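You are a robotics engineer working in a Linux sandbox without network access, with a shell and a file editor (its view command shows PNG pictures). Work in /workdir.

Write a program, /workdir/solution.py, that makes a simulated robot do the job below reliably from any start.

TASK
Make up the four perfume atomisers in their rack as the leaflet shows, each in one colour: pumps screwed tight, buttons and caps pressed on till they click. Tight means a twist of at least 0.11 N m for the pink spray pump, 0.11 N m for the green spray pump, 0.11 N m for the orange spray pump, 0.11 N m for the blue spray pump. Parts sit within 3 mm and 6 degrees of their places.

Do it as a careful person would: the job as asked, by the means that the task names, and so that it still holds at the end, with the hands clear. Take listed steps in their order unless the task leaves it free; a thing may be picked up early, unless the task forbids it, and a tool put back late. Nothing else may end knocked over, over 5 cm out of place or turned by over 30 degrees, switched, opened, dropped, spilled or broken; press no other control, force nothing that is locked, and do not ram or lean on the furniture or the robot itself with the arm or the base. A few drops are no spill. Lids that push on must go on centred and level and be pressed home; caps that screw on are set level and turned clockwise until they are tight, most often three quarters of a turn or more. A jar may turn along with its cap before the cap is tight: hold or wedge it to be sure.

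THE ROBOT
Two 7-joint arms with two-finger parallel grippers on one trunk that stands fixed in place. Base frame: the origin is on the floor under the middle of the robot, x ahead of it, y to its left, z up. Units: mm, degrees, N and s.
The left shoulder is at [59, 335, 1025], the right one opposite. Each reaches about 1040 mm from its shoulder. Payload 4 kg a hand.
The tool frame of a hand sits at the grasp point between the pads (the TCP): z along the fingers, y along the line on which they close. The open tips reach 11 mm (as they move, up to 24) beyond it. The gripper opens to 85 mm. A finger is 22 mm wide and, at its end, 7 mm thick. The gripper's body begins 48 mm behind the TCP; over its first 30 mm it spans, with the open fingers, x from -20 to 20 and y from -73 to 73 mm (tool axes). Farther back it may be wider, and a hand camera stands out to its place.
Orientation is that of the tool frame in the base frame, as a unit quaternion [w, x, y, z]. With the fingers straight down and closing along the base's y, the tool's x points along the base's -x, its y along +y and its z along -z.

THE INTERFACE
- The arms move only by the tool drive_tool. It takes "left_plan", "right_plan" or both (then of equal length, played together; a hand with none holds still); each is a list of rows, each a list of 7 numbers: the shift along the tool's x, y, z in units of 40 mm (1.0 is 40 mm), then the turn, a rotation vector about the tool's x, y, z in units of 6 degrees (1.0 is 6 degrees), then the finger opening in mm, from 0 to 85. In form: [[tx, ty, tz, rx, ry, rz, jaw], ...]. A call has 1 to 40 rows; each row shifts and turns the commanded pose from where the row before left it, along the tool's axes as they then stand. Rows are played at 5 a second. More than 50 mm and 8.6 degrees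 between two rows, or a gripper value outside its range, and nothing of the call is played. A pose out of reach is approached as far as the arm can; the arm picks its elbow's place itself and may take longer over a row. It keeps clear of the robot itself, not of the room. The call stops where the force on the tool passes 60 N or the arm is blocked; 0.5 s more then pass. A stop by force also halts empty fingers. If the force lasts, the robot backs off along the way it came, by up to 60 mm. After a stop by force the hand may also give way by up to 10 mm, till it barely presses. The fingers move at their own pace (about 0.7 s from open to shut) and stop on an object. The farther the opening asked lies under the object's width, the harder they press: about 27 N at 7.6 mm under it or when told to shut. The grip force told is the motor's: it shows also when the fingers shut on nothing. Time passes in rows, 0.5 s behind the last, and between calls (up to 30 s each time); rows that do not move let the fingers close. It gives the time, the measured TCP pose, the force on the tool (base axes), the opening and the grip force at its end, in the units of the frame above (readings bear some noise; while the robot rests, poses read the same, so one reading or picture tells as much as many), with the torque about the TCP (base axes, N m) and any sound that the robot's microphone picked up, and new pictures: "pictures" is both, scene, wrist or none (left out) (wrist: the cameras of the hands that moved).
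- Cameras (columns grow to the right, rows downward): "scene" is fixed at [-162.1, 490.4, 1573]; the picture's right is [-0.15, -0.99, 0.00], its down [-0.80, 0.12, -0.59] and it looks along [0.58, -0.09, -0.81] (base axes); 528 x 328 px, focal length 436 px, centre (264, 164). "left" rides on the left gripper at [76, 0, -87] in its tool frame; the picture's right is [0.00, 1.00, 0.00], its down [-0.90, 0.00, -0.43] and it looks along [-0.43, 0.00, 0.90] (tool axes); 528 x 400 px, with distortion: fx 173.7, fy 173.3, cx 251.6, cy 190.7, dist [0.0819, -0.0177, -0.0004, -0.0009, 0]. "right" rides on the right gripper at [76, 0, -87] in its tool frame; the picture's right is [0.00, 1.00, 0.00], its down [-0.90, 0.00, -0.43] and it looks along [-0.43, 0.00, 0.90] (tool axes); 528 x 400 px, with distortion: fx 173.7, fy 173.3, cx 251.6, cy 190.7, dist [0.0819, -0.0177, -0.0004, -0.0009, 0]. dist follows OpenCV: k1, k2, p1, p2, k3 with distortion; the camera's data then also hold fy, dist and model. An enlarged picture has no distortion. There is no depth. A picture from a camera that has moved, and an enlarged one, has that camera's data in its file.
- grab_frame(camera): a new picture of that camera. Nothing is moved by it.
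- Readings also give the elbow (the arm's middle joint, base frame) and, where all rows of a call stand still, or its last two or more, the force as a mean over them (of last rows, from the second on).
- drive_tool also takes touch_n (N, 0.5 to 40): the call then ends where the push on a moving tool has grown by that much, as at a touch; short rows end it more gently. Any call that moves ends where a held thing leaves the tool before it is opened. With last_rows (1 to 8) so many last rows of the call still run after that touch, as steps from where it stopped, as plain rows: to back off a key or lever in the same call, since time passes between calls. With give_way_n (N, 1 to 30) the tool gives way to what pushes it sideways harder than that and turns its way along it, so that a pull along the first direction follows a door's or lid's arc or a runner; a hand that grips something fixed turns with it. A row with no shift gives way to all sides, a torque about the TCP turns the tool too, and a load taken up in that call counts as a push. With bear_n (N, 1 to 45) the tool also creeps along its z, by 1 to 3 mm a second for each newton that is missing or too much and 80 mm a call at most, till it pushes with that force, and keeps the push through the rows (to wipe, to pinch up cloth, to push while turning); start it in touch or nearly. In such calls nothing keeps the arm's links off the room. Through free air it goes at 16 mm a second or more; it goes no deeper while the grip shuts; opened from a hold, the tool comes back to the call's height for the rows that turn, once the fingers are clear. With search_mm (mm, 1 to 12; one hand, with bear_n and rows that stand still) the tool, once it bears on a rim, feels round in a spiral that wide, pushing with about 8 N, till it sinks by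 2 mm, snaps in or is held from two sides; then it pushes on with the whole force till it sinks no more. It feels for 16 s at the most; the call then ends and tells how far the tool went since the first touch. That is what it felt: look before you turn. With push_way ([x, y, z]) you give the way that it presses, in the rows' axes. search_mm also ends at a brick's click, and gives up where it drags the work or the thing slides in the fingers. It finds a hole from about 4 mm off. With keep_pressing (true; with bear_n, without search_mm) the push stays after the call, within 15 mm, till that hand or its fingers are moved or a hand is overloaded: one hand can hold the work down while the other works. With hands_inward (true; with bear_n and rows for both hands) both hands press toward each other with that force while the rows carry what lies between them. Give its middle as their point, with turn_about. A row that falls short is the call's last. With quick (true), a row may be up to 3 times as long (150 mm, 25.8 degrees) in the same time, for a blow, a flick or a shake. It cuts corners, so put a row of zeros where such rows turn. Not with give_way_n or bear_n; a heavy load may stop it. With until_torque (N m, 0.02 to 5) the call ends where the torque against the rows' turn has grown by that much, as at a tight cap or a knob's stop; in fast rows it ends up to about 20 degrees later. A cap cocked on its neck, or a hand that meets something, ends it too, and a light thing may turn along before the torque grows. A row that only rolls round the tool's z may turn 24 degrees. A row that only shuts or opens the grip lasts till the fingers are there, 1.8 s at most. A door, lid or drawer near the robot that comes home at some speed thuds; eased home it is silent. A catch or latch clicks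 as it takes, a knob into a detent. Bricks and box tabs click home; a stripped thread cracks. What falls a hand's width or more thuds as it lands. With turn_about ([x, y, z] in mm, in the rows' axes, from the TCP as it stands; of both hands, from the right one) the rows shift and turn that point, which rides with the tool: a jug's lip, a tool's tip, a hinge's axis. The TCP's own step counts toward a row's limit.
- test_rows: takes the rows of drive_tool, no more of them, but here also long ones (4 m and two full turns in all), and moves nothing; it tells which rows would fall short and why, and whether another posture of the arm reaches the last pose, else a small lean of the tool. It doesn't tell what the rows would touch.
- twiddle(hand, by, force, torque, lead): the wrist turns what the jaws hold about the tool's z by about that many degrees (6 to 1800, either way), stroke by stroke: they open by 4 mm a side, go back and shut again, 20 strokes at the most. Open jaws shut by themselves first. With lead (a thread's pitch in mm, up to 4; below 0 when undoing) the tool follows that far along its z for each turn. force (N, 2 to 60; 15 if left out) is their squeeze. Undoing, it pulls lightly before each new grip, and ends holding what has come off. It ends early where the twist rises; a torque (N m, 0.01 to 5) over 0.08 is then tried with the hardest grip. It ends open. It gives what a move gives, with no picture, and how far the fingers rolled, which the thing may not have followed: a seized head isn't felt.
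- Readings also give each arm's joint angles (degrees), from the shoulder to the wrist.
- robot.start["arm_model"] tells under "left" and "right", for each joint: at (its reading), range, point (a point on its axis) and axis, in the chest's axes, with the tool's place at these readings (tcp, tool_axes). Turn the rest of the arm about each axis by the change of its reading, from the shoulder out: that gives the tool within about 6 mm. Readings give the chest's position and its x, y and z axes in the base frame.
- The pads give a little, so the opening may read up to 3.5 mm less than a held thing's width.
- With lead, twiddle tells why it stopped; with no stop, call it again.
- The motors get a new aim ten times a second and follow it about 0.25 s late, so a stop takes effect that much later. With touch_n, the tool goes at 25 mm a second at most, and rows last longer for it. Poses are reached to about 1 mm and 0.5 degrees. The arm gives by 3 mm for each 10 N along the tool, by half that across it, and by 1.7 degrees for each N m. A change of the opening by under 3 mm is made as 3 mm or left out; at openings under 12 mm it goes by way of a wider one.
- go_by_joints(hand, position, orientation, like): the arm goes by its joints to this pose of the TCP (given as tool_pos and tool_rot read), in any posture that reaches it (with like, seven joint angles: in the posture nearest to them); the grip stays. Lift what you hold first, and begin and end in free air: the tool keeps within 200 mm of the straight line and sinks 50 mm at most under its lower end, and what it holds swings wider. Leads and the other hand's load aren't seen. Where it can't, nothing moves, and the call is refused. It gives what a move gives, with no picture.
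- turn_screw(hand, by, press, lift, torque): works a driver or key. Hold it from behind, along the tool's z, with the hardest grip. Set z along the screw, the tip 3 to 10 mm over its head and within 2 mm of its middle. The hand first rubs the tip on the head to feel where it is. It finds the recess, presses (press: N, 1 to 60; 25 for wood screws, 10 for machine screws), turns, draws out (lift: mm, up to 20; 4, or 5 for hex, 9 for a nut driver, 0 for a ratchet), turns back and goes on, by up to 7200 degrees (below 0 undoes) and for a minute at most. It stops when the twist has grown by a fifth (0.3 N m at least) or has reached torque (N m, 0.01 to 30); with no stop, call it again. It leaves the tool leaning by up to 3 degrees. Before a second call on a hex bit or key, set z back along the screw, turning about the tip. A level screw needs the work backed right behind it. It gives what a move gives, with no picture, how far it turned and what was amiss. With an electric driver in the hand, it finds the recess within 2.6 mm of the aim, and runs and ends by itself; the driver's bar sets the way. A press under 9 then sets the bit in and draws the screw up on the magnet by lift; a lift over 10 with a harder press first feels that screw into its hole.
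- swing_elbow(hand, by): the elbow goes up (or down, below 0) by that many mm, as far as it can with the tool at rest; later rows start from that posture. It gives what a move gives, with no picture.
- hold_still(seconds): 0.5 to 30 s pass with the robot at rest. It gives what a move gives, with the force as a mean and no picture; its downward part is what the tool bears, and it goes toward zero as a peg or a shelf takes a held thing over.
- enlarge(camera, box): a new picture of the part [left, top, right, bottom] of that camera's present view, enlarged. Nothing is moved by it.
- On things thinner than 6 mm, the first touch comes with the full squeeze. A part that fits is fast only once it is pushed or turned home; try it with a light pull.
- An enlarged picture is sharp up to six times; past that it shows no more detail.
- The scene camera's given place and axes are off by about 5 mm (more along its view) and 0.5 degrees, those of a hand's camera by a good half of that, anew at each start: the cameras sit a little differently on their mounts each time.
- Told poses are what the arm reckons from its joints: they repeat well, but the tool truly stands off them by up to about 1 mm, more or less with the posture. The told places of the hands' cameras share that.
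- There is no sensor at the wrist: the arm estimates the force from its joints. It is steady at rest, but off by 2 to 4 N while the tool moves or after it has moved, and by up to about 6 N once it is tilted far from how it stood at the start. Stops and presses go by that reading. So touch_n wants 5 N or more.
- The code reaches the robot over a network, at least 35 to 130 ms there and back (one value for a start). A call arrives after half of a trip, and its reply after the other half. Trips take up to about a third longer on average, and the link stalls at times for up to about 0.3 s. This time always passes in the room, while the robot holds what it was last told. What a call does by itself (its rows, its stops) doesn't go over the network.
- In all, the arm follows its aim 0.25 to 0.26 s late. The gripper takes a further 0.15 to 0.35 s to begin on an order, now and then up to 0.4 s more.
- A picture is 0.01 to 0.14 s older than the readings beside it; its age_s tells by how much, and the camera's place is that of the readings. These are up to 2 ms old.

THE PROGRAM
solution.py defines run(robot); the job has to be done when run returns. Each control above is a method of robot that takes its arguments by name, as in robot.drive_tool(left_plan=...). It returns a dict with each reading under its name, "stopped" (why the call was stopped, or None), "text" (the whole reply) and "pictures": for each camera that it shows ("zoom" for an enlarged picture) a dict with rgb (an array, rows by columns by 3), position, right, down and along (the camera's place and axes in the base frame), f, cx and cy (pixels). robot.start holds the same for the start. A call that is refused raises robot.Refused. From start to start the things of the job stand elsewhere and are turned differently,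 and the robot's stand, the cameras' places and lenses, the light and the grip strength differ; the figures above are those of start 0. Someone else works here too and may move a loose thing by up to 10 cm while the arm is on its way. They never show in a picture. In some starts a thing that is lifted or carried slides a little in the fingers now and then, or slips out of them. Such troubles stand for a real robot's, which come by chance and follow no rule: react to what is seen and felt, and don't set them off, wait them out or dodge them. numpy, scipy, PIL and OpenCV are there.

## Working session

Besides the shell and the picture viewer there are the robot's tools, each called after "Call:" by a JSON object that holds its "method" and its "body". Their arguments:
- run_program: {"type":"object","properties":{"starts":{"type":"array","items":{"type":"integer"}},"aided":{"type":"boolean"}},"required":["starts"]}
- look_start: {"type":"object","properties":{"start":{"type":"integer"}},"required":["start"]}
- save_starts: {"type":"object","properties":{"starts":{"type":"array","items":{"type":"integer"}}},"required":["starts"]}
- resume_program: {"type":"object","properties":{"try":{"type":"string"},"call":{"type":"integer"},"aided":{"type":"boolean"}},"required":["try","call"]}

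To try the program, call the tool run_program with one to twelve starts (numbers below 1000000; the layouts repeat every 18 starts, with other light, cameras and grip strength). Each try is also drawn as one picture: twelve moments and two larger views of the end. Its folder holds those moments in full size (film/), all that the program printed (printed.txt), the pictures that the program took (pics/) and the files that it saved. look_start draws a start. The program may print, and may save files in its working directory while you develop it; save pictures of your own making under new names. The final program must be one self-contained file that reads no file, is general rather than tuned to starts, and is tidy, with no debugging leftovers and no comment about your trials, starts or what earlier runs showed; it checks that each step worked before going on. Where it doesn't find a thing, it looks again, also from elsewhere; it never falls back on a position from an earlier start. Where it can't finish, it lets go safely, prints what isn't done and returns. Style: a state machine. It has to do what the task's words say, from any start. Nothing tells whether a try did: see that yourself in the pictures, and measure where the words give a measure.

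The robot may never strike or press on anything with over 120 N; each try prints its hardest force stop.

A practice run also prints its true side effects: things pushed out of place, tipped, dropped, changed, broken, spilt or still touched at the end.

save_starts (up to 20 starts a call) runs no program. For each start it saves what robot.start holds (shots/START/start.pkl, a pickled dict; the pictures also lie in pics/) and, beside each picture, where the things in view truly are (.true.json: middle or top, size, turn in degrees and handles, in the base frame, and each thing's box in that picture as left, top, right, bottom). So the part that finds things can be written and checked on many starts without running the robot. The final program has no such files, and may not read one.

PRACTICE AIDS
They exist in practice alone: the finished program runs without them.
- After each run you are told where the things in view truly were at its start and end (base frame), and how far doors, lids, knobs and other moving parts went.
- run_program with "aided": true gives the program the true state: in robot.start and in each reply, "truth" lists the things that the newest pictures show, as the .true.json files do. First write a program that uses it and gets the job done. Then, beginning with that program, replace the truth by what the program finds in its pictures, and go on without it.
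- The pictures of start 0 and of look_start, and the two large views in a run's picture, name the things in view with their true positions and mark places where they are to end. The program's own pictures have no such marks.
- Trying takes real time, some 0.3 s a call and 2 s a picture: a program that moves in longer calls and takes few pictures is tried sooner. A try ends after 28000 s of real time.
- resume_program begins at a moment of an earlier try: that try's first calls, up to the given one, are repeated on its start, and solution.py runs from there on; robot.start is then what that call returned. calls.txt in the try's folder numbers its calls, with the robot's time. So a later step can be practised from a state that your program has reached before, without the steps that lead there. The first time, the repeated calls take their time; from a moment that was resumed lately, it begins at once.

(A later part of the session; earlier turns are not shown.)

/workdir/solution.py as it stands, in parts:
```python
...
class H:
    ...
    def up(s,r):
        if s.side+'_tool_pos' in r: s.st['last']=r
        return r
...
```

```bash
mkdir -p /workdir/src; cd /workdir; cat > src/10_base.py <<'E'
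"""Make up four perfume atomisers in their rack: vials, then pumps, then buttons, then caps.

Units are mm, degrees and newtons. A pose is a 4 x 4 matrix in the robot's base frame.
"""
import itertools
import math
from dataclasses import dataclass, field

import cv2
import numpy as np
from scipy.ndimage import gaussian_filter1d, map_coordinates
from scipy.optimize import least_squares
from scipy.spatial.transform import Rotation

UP = np.array([0.0, 0.0, 1.0])


class Setback(Exception):
    """A step did not work; the state machine decides how to go on."""


# ---------------------------------------------------------------- geometry

def shift(x=0.0, y=0.0, z=0.0):
    pose = np.eye(4)
    pose[:3, 3] = x, y, z
    return pose


def turn(axis, degrees):
    i, j = {"x": (1, 2), "y": (2, 0), "z": (0, 1)}[axis]
    c, s = math.cos(math.radians(degrees)), math.sin(math.radians(degrees))
    pose = np.eye(4)
    pose[i, i], pose[i, j], pose[j, i], pose[j, j] = c, -s, s, c
    return pose


def twist(move):
    """The pose for three shifts and a rotation vector."""
    pose = shift(*move[:3])
    pose[:3, :3] = cv2.Rodrigues(np.radians(np.asarray(move[3:6], float)))[0]
    return pose


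def inverse(pose):
    result = np.eye(4)
    result[:3, :3] = pose[:3, :3].T
    result[:3, 3] = -pose[:3, :3].T @ pose[:3, 3]
    return result


def apply(pose, points):
    return np.asarray(points, float) @ pose[:3, :3].T + pose[:3, 3]


def rotation_vector(matrix):
    return np.degrees(Rotation.from_matrix(matrix[:3, :3]).as_rotvec())


def unit(vectors):
    vectors = np.asarray(vectors, float)
    return vectors / np.maximum(np.linalg.norm(vectors, axis=-1, keepdims=True), 1e-9)


def heading(vector):
    return math.degrees(math.atan2(vector[1], vector[0]))


def wrap(degrees):
    return (degrees + 180.0) % 360.0 - 180.0


def angle_between(a, b):
    return math.degrees(math.acos(np.clip(unit(a) @ unit(b), -1.0, 1.0)))


def distance(a, b):
    return float(np.linalg.norm(a[:3, 3] - b[:3, 3]))


def lifted(pose, height):
    return shift(z=height) @ pose


def at_height(pose, z):
    return lifted(pose, z - pose[2, 3])


def hand_pose(point, yaw, lean):
    """Fingers down, camera toward `yaw`; `lean` swings the fingers toward `yaw` and the camera up."""
    return shift(*point) @ turn("z", yaw) @ turn("x", 180) @ turn("y", lean)


def between(start, end, step, turn_step):
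    """Evenly spaced poses from after `start` up to `end`."""
    offset = end[:3, 3] - start[:3, 3]
    spin = rotation_vector(inverse(start) @ end)
    count = max(1, math.ceil(max(np.linalg.norm(offset) / step, np.linalg.norm(spin) / turn_step) - 1e-6))
    return [shift(*(offset * k / count)) @ start @ twist([0, 0, 0, *(spin * k / count)])
            for k in range(1, count + 1)]


E
cat > src/20_arm.py <<'E'
# ---------------------------------------------------------------- arms

class Chain:
    """Kinematics of one arm, built from the robot's own arm model."""

    ELBOW_SWINGS = (-50, -35, -20, 0, 20, 35, 50)

    def __init__(self, model, chest):
        points = np.array(model["point"], float)
        axes = unit(model["axis"])
        tool = shift(*model["tcp"])
        tool[:3, :3] = Rotation.from_matrix(np.array(model["tool_axes"], float).T).as_matrix()
        for i, reading in enumerate(model["at"]):
            back = shift(*points[i]) @ twist([0, 0, 0, *(-axes[i] * reading)]) @ shift(*-points[i])
            points[i + 1:] = apply(back, points[i + 1:])
            axes[i + 1:] = axes[i + 1:] @ back[:3, :3].T
            tool = back @ tool
        self.points, self.axes, self.tool = points + chest, axes, shift(*chest) @ tool
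        self.limits = np.array(model["range"], float)
        self.signs = np.sign(axes.sum(axis=1))
        self.shoulder = np.array([*self.points[0, :2], self.points[1, 2]])
        self.upper = points[3, 2] - points[1, 2]
        self.fore = points[5, 2] - points[3, 2]
        self.hand = tool[2, 3] - points[5, 2]

    def forward(self, joints):
        """The tool's pose and the Jacobian."""
        rotation, origin = np.eye(3), np.zeros(3)
        axes, points = np.empty((7, 3)), np.empty((7, 3))
        for i, angle in enumerate(np.radians(joints)):
            axes[i], points[i] = rotation @ self.axes[i], rotation @ self.points[i] + origin
            step = cv2.Rodrigues(axes[i] * angle)[0]
            rotation, origin = step @ rotation, step @ (origin - points[i]) + points[i]
        pose = np.eye(4)
        pose[:3, :3], pose[:3, 3] = rotation @ self.tool[:3, :3], rotation @ self.tool[:3, 3] + origin
        return pose, np.vstack([np.cross(axes, pose[:3, 3] - points).T, axes.T])

    def slack(self, poses):
        """How much farther the arm could stretch at these tool poses."""
        wrists = poses[..., :3, 3] - self.hand * poses[..., :3, 2]
        span = np.linalg.norm(wrists - self.shoulder, axis=-1)
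        return np.minimum(self.upper + self.fore - span, span - 300.0)

    def margin(self, joints):
        """Degrees to the nearest joint limit or singular posture."""
        to_limits = np.minimum(joints - self.limits[:, 0], self.limits[:, 1] - joints).min()
        return min(to_limits, joints[3] - 10.0, max(abs(joints[1]), 8.0) - 3.0, abs(joints[5]) - 6.0)

    def postures(self, pose):
        """Approximate elbow-up joint angles for a pose, the most comfortable first."""
        if self.slack(pose) < 2.0:
            return []
        reach = pose[:3, 3] - self.hand * pose[:3, 2] - self.shoulder
        span, along = np.linalg.norm(reach), unit(reach)
        foot = (self.upper ** 2 - self.fore ** 2 + span ** 2) / (2 * span)
        above = unit(UP - along * along[2])
        found = []
        for swing in self.ELBOW_SWINGS:
            out = cv2.Rodrigues(along * math.radians(swing))[0] @ above
            elbow = along * foot + out * math.sqrt(self.upper ** 2 - foot ** 2)
            frame, angles = np.eye(3), []
            for link in (elbow, reach - elbow, pose[:3, 2]):
                local = frame.T @ link
                angles += [heading(local), angle_between(local, UP)]
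                frame = frame @ (turn("z", angles[-2]) @ turn("y", angles[-1]))[:3, :3]
            angles.append(heading((frame.T @ pose[:3, :3] @ self.tool[:3, :3].T)[:, 0]))
            joints = np.array(angles) * self.signs
            margin = self.margin(joints)
            if margin > 3.0:
                found.append((min(margin, 25.0) - 0.15 * abs(swing), joints))
        return [joints for _, joints in sorted(found, key=lambda item: -item[0])]

    def follow(self, joints, poses):
        """The joints after the controller has tracked these poses, and their least margin on the way."""
        joints, least = np.array(joints, float), 90.0
        for goal in poses:
            for _ in range(2):
                pose, jacobian = self.forward(joints)
                spin = cv2.Rodrigues(goal[:3, :3] @ pose[:3, :3].T)[0].ravel()
                error = np.concatenate([goal[:3, 3] - pose[:3, 3], spin])
                joints += np.degrees(jacobian.T @ np.linalg.solve(jacobian @ jacobian.T + 1e-9 * np.eye(6), error))
            least = min(least, self.margin(joints))
            if least < -10.0:
                break
        return joints, least


class Arm:
    """One arm with its gripper and camera; keeps track of the pose that it was last told."""

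    def __init__(self, robot, side, readings):
        self.robot, self.side, self.readings = robot, side, readings
        self.chain = Chain(robot.start["arm_model"][side], np.array(robot.start["chest position"], float))
        self.aim = self.pose
        self.jaw = min(85.0, self.gap)
        self.camera_error = np.zeros(3)
        self.sounds = ""

    def read(self, name):
        return self.readings[f"{self.side}_{name}"]

    @property
    def pose(self):
        w, x, y, z = self.read("tool_rot")
        pose = shift(*self.read("tool_pos"))
        pose[:3, :3] = Rotation.from_quat([x, y, z, w]).as_matrix()
        return pose

    @property
    def joints(self):
        return np.array(self.read("joint angles"), float)

    @property
    def gap(self):
        return float(self.read("finger_gap"))

    @property
    def force(self):
        return np.array(self.read("ft_force"), float)

    def call(self, control, **arguments):
        try:
            reply = getattr(self.robot, control)(**arguments)
        except self.robot.Refused as refusal:
            raise Setback(f"{control} was refused: {refusal}") from refusal
        self.readings.update(reply)
        self.sounds += " ".join(line for line in reply["text"].splitlines() if "sound" in line or "heard" in line)
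        return reply

    def play(self, poses, **options):
        """Play one row for each pose. Returns why the arm stopped, or None."""
        for first in range(0, len(poses), 40):
            rows = []
            for pose in poses[first:first + 40]:
                step = inverse(self.aim) @ pose
                rows.append([*(step[:3, 3] / 40.0).tolist(), *(rotation_vector(step) / 6.0).tolist(), float(self.jaw)])
                self.aim = pose
            stopped = self.call("drive_tool", **{f"{self.side}_plan": rows}, **options)["stopped"]
            if stopped:
                self.aim = self.pose
                return stopped
        return None

    def route(self, waypoints, step=40.0, turn_step=8.0):
        poses = [self.aim]
        for waypoint in waypoints:
            poses += between(poses[-1], waypoint, step, turn_step)
        return poses[1:]

    def move(self, *waypoints, step=40.0, turn_step=8.0):
        """Move in straight lines through free air, and check that the hand arrived."""
        stopped = self.play(self.route(waypoints, step, turn_step))
        if stopped:
            raise Setback(f"the {self.side} arm was stopped: {stopped}")
        if self.is_off(2.0, 1.0):
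            self.rest()
        if self.is_off(2.0, 1.0):
            self.aim = self.pose
            self.play(self.route(waypoints[-1:], step, turn_step))
            if self.is_off(3.0, 1.5):
                self.aim = self.pose
                raise Setback(f"the {self.side} arm fell short")

    def is_off(self, length, angle):
        error = inverse(self.aim) @ self.pose
        return np.linalg.norm(error[:3, 3]) > length or np.linalg.norm(rotation_vector(error)) > angle

    def swing(self, pose, joints):
        """Go by the joints to a pose, in a chosen posture."""
        x, y, z, w = Rotation.from_matrix(pose[:3, :3]).as_quat().tolist()
        reply = self.call("go_by_joints", hand=self.side, position=pose[:3, 3].tolist(),
                          orientation=[w, x, y, z], like=np.asarray(joints).tolist())
        self.aim = pose
        if reply["stopped"] or self.is_off(2.0, 1.0):
            self.aim = self.pose
        if reply["stopped"]:
            raise Setback(f"the {self.side} arm was stopped: {reply['stopped']}")

    def grip(self, opening):
        self.jaw = opening
        self.play([self.aim])

    def rest(self, seconds=0.5):
        self.call("hold_still", seconds=seconds)

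    def view(self, box):
        """An enlarged picture of a part of the hand camera's view."""
        picture = self.call("enlarge", camera=self.side, box=[int(round(v)) for v in box])["pictures"]["zoom"]
        return View(picture, self)

    def view_of(self, point, radius):
        """An enlarged picture that shows everything within `radius` of a point."""
        lens = self.robot.start["pictures"][self.side]
        x, y, depth = apply(inverse(self.pose @ CAMERA), point)
        square = (x * x + y * y) / depth ** 2
        scale = lens["f"] * (1 + lens["dist"][0] * square + lens["dist"][1] * square ** 2) / depth
        rows, columns = lens["rgb"].shape[:2]
        height = np.clip(scale * radius * math.sqrt(1 + square), rows / 12, rows / 2)
        width = height * columns / rows
        u = np.clip(lens["cx"] + scale * x, width, columns - width)
        v = np.clip(lens["cy"] + scale * y, height, rows - height)
        return self.view([u - width, v - height, u + width, v + height])


E
cat > src/30_view.py <<'E'
# ---------------------------------------------------------------- pictures

CAMERA = shift(76, 0, -87) @ turn("y", -25.5) @ turn("z", 90)    # in the tool frame


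class View:
    """An undistorted picture with its camera; a hand's view also knows where its fingers were."""

    def __init__(self, picture, arm=None):
        self.rgb = np.asarray(picture["rgb"], np.float32)
        self.f = picture["f"]
        self.centre = np.array([picture["cx"], picture["cy"]]) - 0.5
        self.camera = shift(*picture["position"])
        axes = np.array([picture["right"], picture["down"], picture["along"]], float).T
        self.camera[:3, :3] = Rotation.from_matrix(axes).as_matrix()
        self.tool, self.gap = (arm.pose, arm.gap) if arm else (None, None)
        if arm:
            self.camera[:3, 3] += self.tool[:3, :3] @ arm.camera_error

    @property
    def eye(self):
        return self.camera[:3, 3]

    def project(self, points):
        local = (np.asarray(points, float) - self.eye) @ self.camera[:3, :3]
        return self.centre + self.f * local[..., :2] / np.maximum(local[..., 2:], 1.0)

    def rays(self, pixels):
        flat = (np.asarray(pixels, float) - self.centre) / self.f
        return np.concatenate([flat, np.ones_like(flat[..., :1])], axis=-1) @ self.camera[:3, :3].T

    def on_level(self, pixels, z):
        rays = self.rays(pixels)
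        return self.eye + rays * ((z - self.eye[2]) / np.minimum(rays[..., 2:], -1e-3))

    def scale(self, point):
        """Pixels for each millimetre at a point."""
        return self.f / max((point - self.eye) @ self.camera[:3, 2], 1.0)


E
cat > dev/devlib.py <<'E'

# ======== dev only
import builtins, pickle, time, traceback
np.set_printoptions(precision=2, suppress=True, linewidth=200)
LOG=[]; DEV={'tag':'','truth':None,'n':0}
def print(*a,**k):
    with open('out.txt','a') as f: builtins.print(*a,**k,file=f)
def tag(t): DEV['tag']=t
_call=Arm.call
def _devcall(self,control,**a):
    t0=time.time()
    r=_call(self,control,**a); DEV['n']+=1
    if r.get('truth'): DEV['truth']=r['truth']
    if control=='enlarge':
        p=dict(r['pictures']['zoom']); p['jpg']=cv2.imencode('.png',p.pop('rgb'))[1] if DEV.get('keep') else None
        LOG.append(dict(pic=p,n=DEV['n'],tag=DEV['tag'],side=self.side,tool=self.pose,gap=self.gap,err=self.camera_error.copy(),truth=r.get('truth'),joints=self.joints))
        print(f"  #{DEV['n']} pic{len(LOG)} {DEV['tag']}")
    else:
        e=inverse(self.aim)@self.pose
        opt={k:v for k,v in a.items() if not k.endswith('_plan') and k not in('position','orientation','like','hand')}
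        n=len(a.get(self.side+'_plan',[]))
        lines=[l for l in r['text'].splitlines() if not l.startswith(('left_','right_','chest','t:','left joints','right joints'))]
        print(f"  #{DEV['n']} {control[:5]} {self.side[0]} n{n} t={r.get('t')} p",self.pose[:3,3],'e',self.pose[:3,3]-self.aim[:3,3],'F',self.force,'T',np.array(self.read('ft_torque')),'g',self.gap,self.read('grasp_force'),'q',self.joints.round().astype(int),opt or '',lines or '')
    return r
Arm.call=_devcall
def dump(): pickle.dump(LOG,open('log.pkl','wb'))
def truth_of(robot):
    return {t['name']:t for t in robot.start.get('truth',[])}
def true_board(T):
    po=np.array(T['orange spray pump']['centre']); a=T['orange spray pump']['yaw']
    c=apply(shift(*po)@turn('z',a),[-178,-20,0]); l=turn('z',-a)[:3,:3]@c
    l[0]=round(l[0]/50)*50; l[1]=686; l[2]=758
    return turn('z',a)@shift(*l)
E
cat > dev/p4.py <<'E'
def vantage(arm,P,yaw,lean,beta,side,D):
    T=hand_pose([0,0,0],yaw,lean)
    ray=T[:3,:3]@unit([-math.tan(math.radians(beta)),math.tan(math.radians(side)),1])
    return shift(*(P-D*ray-T[:3,:3]@CAMERA[:3,3]))@T
def goto(arm,T):
    ps=arm.chain.postures(T)
    if not ps or arm.chain.slack(T)<10: print('unreachable'); return False
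    q,m=arm.chain.follow(arm.joints,arm.route([T]))
    if m>8 and abs(q-ps[0]).max()<45: arm.move(T)
    else:
        print('like',ps[0]); arm.swing(T,ps[0])
    arm.rest(); return True
def run(robot):
    DEV['keep']=True
    try:
        rd=dict(robot.start); arms=[Arm(robot,s,rd) for s in('left','right')]
        T=truth_of(robot); B=true_board(T)
        for a in arms:
            tag('start'); a.view([0,0,528,400])
        for a in arms:
            sg=1 if a.side=='left' else -1
            goto(a,hand_pose([400,380*sg,1020],0,20))
            tag('home'); a.view([0,0,528,400]); a.view([0,20,264,220]); a.view([240,20,504,220])
        def pick(P): return min(arms,key=lambda a:np.linalg.norm((P-a.chain.shoulder)[:2]))
        def az(a,P): return heading(P-a.chain.shoulder)
        cur=[None]
        def use(a):
            if cur[0] not in (None,a):
                o=cur[0]; o.move(lifted(o.aim,40)) if o.chain.slack(lifted(o.aim,40))>10 else 0
                goto(o,hand_pose([400,380*(1 if o.side=='left' else -1),1020],0,20))
            cur[0]=a
        for x in (-300,0,300):
            P=apply(B,[x,-10,0]); a=pick(P); use(a)
            for lean in (15,25,35):
                if goto(a,vantage(a,P,heading(B[:3,1]),lean,10,0,330)): 
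                    tag('survey'); a.view([120,20,384,220]); 
                    tag('fing'); a.view([150,180,354,334]); break
        rng=np.random.default_rng(int(abs(rd['left_tool_pos'][0])*10))
        names=[n for n in T if n.split()[0] in('pink','green','blue','orange')]
        sel=[n for n in names if T[n]['tilt'] or T[n]['foot_top_z'][0]<750]
        for k in ('vial','pump','button','cap'):
            c=[n for n in names if n.endswith(k) and n not in sel]; sel+=list(rng.permutation(c)[:2])
        sel.sort(key=lambda n:-T[n]['centre'][1])
        for n in sel:
            P=np.array(T[n]['centre']); a=pick(P); use(a)
            if 'pump' in n: P[2]=818
            for side,beta in ((30,10),(-30,10),(0,25)):
                for lean in (20,30,40):
                    V=vantage(a,P,az(a,P),lean,beta,side,250 if side else 200)
                    if V[2,3]<865: V=at_height(V,865)
                    if goto(a,V):
                        tag(n); a.view_of(P,50 if 'vial' in n else 35); break
    except Exception: builtins.print(traceback.format_exc())
    dump()
E
cat > dev/build.sh <<'E'
#!/bin/bash
cd /workdir; if [ -n "$1" ]; then cat src/*.py dev/devlib.py "$@" > solution.py; else cat src/*.py > solution.py; fi; python3 -m py_compile solution.py
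E
chmod +x dev/build.sh; dev/build.sh dev/p4.py
```

```text
(no output)
```

Call:
{"method": "run_program", "body": {"starts": [0,8,12], "aided": true}}

```text
start 0: the program ran to its end; ended at 120 s after 78 calls; force stops 0; side effects: none; picture: runs/007_start0/film.png
truly, at the start (base frame, mm): pink perfume vial middle [362.0, 533.0, 788.0], turned 48.0 degrees; green perfume vial middle [151.0, 631.0, 788.0], turned 53.0 degrees; orange perfume vial middle [499.0, 302.0, 788.0], turned -168.0 degrees; blue perfume vial middle [396.0, 701.0, 788.0], turned 51.0 degrees; pink spray pump middle [664.0, 334.0, 798.0], turned -45.0 degrees; pink spray button middle [190.0, 601.0, 763.0], turned 147.0 degrees; pink atomiser cap middle [670.0, 408.0, 771.0], turned 91.0 degrees; green spray pump middle [742.0, 257.0, 798.0], turned -45.0 degrees; green spray button middle [476.0, 453.0, 763.0], turned -22.0 degrees; green atomiser cap middle [418.0, 402.0, 771.0], turned -92.0 degrees; orange spray pump middle [625.0, 373.0, 798.0], turned -45.0 degrees; orange spray button middle [336.0, 793.0, 763.0], turned 70.0 degrees; orange atomiser cap middle [489.0, 371.0, 771.0], turned -130.0 degrees; blue spray pump middle [703.0, 295.0, 798.0], turned -45.0 degrees; blue spray button middle [337.0, 678.0, 763.0], turned 0.0 degrees; blue atomiser cap middle [843.0, 255.0, 753.0], turned -23.0 degrees
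truly, at the end (base frame, mm): pink perfume vial middle [362.0, 533.0, 788.0], turned 48.0 degrees; green perfume vial middle [151.0, 631.0, 788.0], turned 53.0 degrees; orange perfume vial middle [499.0, 302.0, 788.0], turned -168.0 degrees; blue perfume vial middle [396.0, 701.0, 788.0], turned 51.0 degrees; pink spray pump middle [664.0, 334.0, 798.0], turned -45.0 degrees; pink spray button middle [190.0, 601.0, 763.0], turned 147.0 degrees; pink atomiser cap middle [670.0, 408.0, 771.0], turned 91.0 degrees; green spray pump middle [742.0, 257.0, 798.0], turned -45.0 degrees; green spray button middle [476.0, 453.0, 763.0], turned -22.0 degrees; green atomiser cap middle [418.0, 402.0, 771.0], turned -92.0 degrees; orange spray pump middle [625.0, 373.0, 798.0], turned -45.0 degrees; orange spray button middle [336.0, 793.0, 763.0], turned 70.0 degrees; orange atomiser cap middle [489.0, 371.0, 771.0], turned -130.0 degrees; blue spray pump middle [703.0, 295.0, 798.0], turned -45.0 degrees; blue spray button middle [337.0, 678.0, 763.0], turned 0.0 degrees; blue atomiser cap middle [843.0, 255.0, 753.0], turned -23.0 degrees

start 8: the program ran to its end; ended at 42 s after 29 calls; force stops 0; side effects: none; picture: runs/007_start8/film.png
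truly, at the start (base frame, mm): pink perfume vial middle [685.0, 265.0, 788.0], turned -145.0 degrees; green perfume vial middle [589.0, 245.0, 788.0], turned 62.0 degrees; orange perfume vial middle [795.0, 94.0, 788.0], turned 71.0 degrees; blue perfume vial middle [749.0, 277.0, 788.0], turned 8.0 degrees; pink spray pump middle [706.0, -283.0, 798.0], turned -90.0 degrees; pink spray button middle [675.0, 172.0, 763.0], turned 37.0 degrees; pink atomiser cap middle [562.0, -178.0, 771.0], turned 120.0 degrees; green spray pump middle [706.0, -393.0, 798.0], turned -90.0 degrees; green spray button middle [542.0, -100.0, 763.0], turned -6.0 degrees; green atomiser cap middle [759.0, -471.0, 753.0], turned -144.0 degrees; orange spray pump middle [706.0, -228.0, 798.0], turned -90.0 degrees; orange spray button middle [686.0, 359.0, 746.0], turned 98.0 degrees; orange atomiser cap middle [644.0, -175.0, 771.0], turned -83.0 degrees; blue spray pump middle [706.0, -338.0, 798.0], turned -90.0 degrees; blue spray button middle [804.0, 314.0, 763.0], turned 173.0 degrees; blue atomiser cap middle [638.0, -90.0, 771.0], turned 2.0 degrees
truly, at the end (base frame, mm): pink perfume vial middle [685.0, 265.0, 788.0], turned -145.0 degrees; green perfume vial middle [589.0, 245.0, 788.0], turned 62.0 degrees; orange perfume vial middle [795.0, 94.0, 788.0], turned 71.0 degrees; blue perfume vial middle [749.0, 277.0, 788.0], turned 8.0 degrees; pink spray pump middle [706.0, -283.0, 798.0], turned -90.0 degrees; pink spray button middle [675.0, 172.0, 763.0], turned 37.0 degrees; pink atomiser cap middle [562.0, -178.0, 771.0], turned 120.0 degrees; green spray pump middle [706.0, -393.0, 798.0], turned -90.0 degrees; green spray button middle [542.0, -100.0, 763.0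], turned -6.0 degrees; green atomiser cap middle [759.0, -471.0, 753.0], turned -144.0 degrees; orange spray pump middle [706.0, -228.0, 798.0], turned -90.0 degrees; orange spray button middle [686.0, 359.0, 746.0], turned 98.0 degrees; orange atomiser cap middle [644.0, -175.0, 771.0], turned -83.0 degrees; blue spray pump middle [706.0, -338.0, 798.0], turned -90.0 degrees; blue atomiser cap middle [638.0, -90.0, 771.0], turned 2.0 degrees; atomiser work board middle [686.0, -50.0, 771.0], turned -90.0 degrees
Traceback (most recent call last):
  File "solution.py", line 225, in call
    reply = getattr(self.robot, control)(**arguments)
Refused: it found no way there; nothing moved

The above exception was the direct cause of the following exception:

Traceback (most recent call last):
  File "solution.py", line 424, in run
    P=np.array(T[n]['centre']); a=pick(P); use(a)
                                           ~~~^^^
  File "solution.py", line 409, in use
    goto(o,hand_pose([400,380*(1 if o.side=='left' else -1),1020],0,20))
    ~~~~^^^^^^^^^^^^^^^^^^^^^^^^^^^^^^^^^^^^^^^^^^^^^^^^^^^^^^^^^^^^^^^^
  File "solution.py", line 390, in goto
    print('like',ps[0]); arm.swing(T,ps[0])
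                         ~~~~~~~~~^^^^^^^^^
  File "solution.py", line 273, in swing
    reply = self.call("go_by_joints", hand=self.side, position=pose[:3, 3].tolist(),
  File "solution.py", line 358, in _devcall
    r=_call(self,control,**a); DEV['n']+=1
  File "solution.py", line 227, in call
    raise Setback(f"{control} was refused: {refusal}") from refusal
<run_path>.Setback: go_by_joints was refused: it found no way there; nothing moved

start 12: the program ran to its end; ended at 183 s after 114 calls; force stops 0; side effects: none; picture: runs/007_start12/film.png
truly, at the start (base frame, mm): pink perfume vial middle [556.0, 328.0, 754.0], turned -68.0 degrees; green perfume vial middle [736.0, 237.0, 788.0], turned 130.0 degrees; orange perfume vial middle [561.0, 38.0, 788.0], turned -159.0 degrees; blue perfume vial middle [587.0, -27.0, 788.0], turned 6.0 degrees; pink spray pump middle [706.0, -333.0, 798.0], turned -90.0 degrees; pink spray button middle [552.0, 126.0, 763.0], turned -54.0 degrees; pink atomiser cap middle [646.0, -65.0, 771.0], turned -34.0 degrees; green spray pump middle [706.0, -443.0, 798.0], turned -90.0 degrees; green spray button middle [543.0, -175.0, 763.0], turned -132.0 degrees; green atomiser cap middle [634.0, -177.0, 771.0], turned -122.0 degrees; orange spray pump middle [706.0, -278.0, 798.0], turned -90.0 degrees; orange spray button middle [558.0, 183.0, 763.0], turned -84.0 degrees; orange atomiser cap middle [799.0, -369.0, 771.0], turned -127.0 degrees; blue spray pump middle [706.0, -388.0, 798.0], turned -90.0 degrees; blue spray button middle [705.0, 88.0, 763.0], turned -76.0 degrees; blue atomiser cap middle [562.0, -102.0, 771.0], turned 69.0 degrees
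truly, at the end (base frame, mm): pink perfume vial middle [556.0, 328.0, 754.0], turned -68.0 degrees; green perfume vial middle [736.0, 237.0, 788.0], turned 130.0 degrees; orange perfume vial middle [561.0, 38.0, 788.0], turned -159.0 degrees; blue perfume vial middle [587.0, -27.0, 788.0], turned 6.0 degrees; pink spray pump middle [706.0, -333.0, 798.0], turned -90.0 degrees; pink spray button middle [552.0, 126.0, 763.0], turned -54.0 degrees; pink atomiser cap middle [646.0, -65.0, 771.0], turned -34.0 degrees; green spray pump middle [706.0, -443.0, 798.0], turned -90.0 degrees; green spray button middle [543.0, -175.0, 763.0], turned -132.0 degrees; green atomiser cap middle [634.0, -177.0, 771.0], turned -122.0 degrees; orange spray pump middle [706.0, -278.0, 798.0], turned -90.0 degrees; orange spray button middle [558.0, 183.0, 763.0], turned -84.0 degrees; orange atomiser cap middle [799.0, -369.0, 771.0], turned -127.0 degrees; blue spray pump middle [706.0, -388.0, 798.0], turned -90.0 degrees; blue spray button middle [705.0, 88.0, 763.0], turned -76.0 degrees; blue atomiser cap middle [562.0, -102.0, 771.0], turned 69.0 degrees
```

```bash
cd /workdir; grep -a -A1 'like\|unreach' runs/007_start8/out.txt | cut -c1-250 | head -30; ls runs/007_start8/pics | head -20
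```

```text
like [ -92.98   34.04 -118.66  121.15   43.44   62.96  -41.46]
  #3 go_by l n0 t=10.1 p [ 400.   380.4 1020.3] e [-46.7 268.8 -89.8] F [ 1.1 -0.6  0. ] T [ 0.1   0.2  -0.09] g 85.3 0.1 q [ -91   33 -113  119   44   61  -38]  
--
like [ 68.81  34.04 118.63 121.14 -48.73  69.58  66.32]
  #8 go_by r n0 t=20.5 p [ 400.3 -379.6 1020.1] e [ -84.5 -133.2    5. ] F [ 0.9 -0.4  0.3] T [-0.05  0.09  0.05] g 85.3 0.1 q [ 73  33 124 122 -46  70  67]  
--
like [ 31.54  33.85  -0.    73.19   8.96  60.39 -35.11]
  #20 go_by r n0 t=36.4 p [596.1 -49.7 983.2] e [196.1 330.3 -36.8] F [1.2 0.1 0.9] T [-0.01  0.28  0.11] g 85.3 0.0 q [ 32  34   0  73   8  60 -34]  
--
like [ 68.81  34.04 118.63 121.14 -48.73  69.58  66.32]
000_left.json
000_left.png
000_right.json
000_right.png
000_scene.json
000_scene.png
001_zoom.json
001_zoom.png
002_zoom.json
002_zoom.png
006_zoom.json
006_zoom.png
007_zoom.json
007_zoom.png
008_zoom.json
008_zoom.png
012_zoom.json
012_zoom.png
013_zoom.json
013_zoom.png
```

```bash
cd /workdir; cat > dev/showlog.py <<'E'
import sys,pickle,re,os,cv2
from PIL import Image, ImageDraw
out,cols=sys.argv[1],int(sys.argv[2]); ims=[]
sc=float(os.environ.get('SC',1))
import glob
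def load(d):
    L=pickle.load(open(f'runs/{d}/log.pkl','rb')); fs=sorted(glob.glob(f'runs/{d}/pics/*_zoom.png'),key=lambda f:int(os.path.basename(f).split('_')[0]))
    for i,q in enumerate(L):
        q['i']=i+1; q['file']=fs[len(fs)-len(L)+i] if len(fs)>=len(L) else None
    return L
for a in sys.argv[3:]:
    d,pat=a.split(':')
    for q in load(d):
        m=re.fullmatch(r'(\d+)-(\d+)',pat)
        if (m and int(m[1])<=q['i']<=int(m[2])) or str(q['i']) in pat.split(',') or re.fullmatch(pat,q['tag']):
            i=Image.open(q['file']).convert('RGB'); i=i.resize((int(i.width*sc),int(i.height*sc)),Image.LANCZOS); ImageDraw.Draw(i).text((2,2),f"{d[-7:]} {q['i']} {q['tag']}",fill=(255,255,0)); ims.append(i)
w=max(i.width for i in ims);h=max(i.height for i in ims)
M=Image.new('RGB',(w*cols,h*((len(ims)+cols-1)//cols)))
for k,i in enumerate(ims): M.paste(i,(w*(k%cols),h*(k//cols)))
M.save(out)
E
python3 dev/showlog.py dev/a.png 3 '007_start0:survey' '007_start12:survey'; SC=0.5 python3 dev/showlog.py dev/b.png 6 '007_start0:.*(cap|pump|button)' '007_start12:.*(vial|button)'; grep -ac go_by runs/007_start12/out.txt; grep -a go_by runs/007_start12/out.txt | cut -c1-40
```

```text
17
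  #3 go_by l n0 t=9.7 p [ 400.3  380.3 1
  #8 go_by r n0 t=21.1 p [ 399.7 -379.9 
  #13 go_by l n0 t=28.0 p [596.5 199.6 9
  #18 go_by l n0 t=35.6 p [ 400.2  380.6
  #20 go_by r n0 t=42.8 p [596.3 -99.7 9
  #29 go_by r n0 t=54.2 p [ 399.9 -379.7
  #31 go_by l n0 t=62.8 p [477.2 452.4 8
  #34 go_by l n0 t=72.4 p [475.9 205.3 8
  #40 go_by l n0 t=83.0 p [516.9 323.8 8
  #43 go_by l n0 t=92.1 p [446.7  87.5 8
  #49 go_by l n0 t=101.7 p [554.7 184.8 
  #52 go_by l n0 t=109.1 p [430.5 -28.5 
  #59 go_by l n0 t=118.2 p [ 400.2  380.
  #61 go_by r n0 t=125.5 p [456.6  41.  
  #79 go_by r n0 t=143.8 p [430.1 -81.6 
  #82 go_by r n0 t=153.1 p [ 505.6 -317.
  #88 go_by r n0 t=160.9 p [ 627.2 -208.
```

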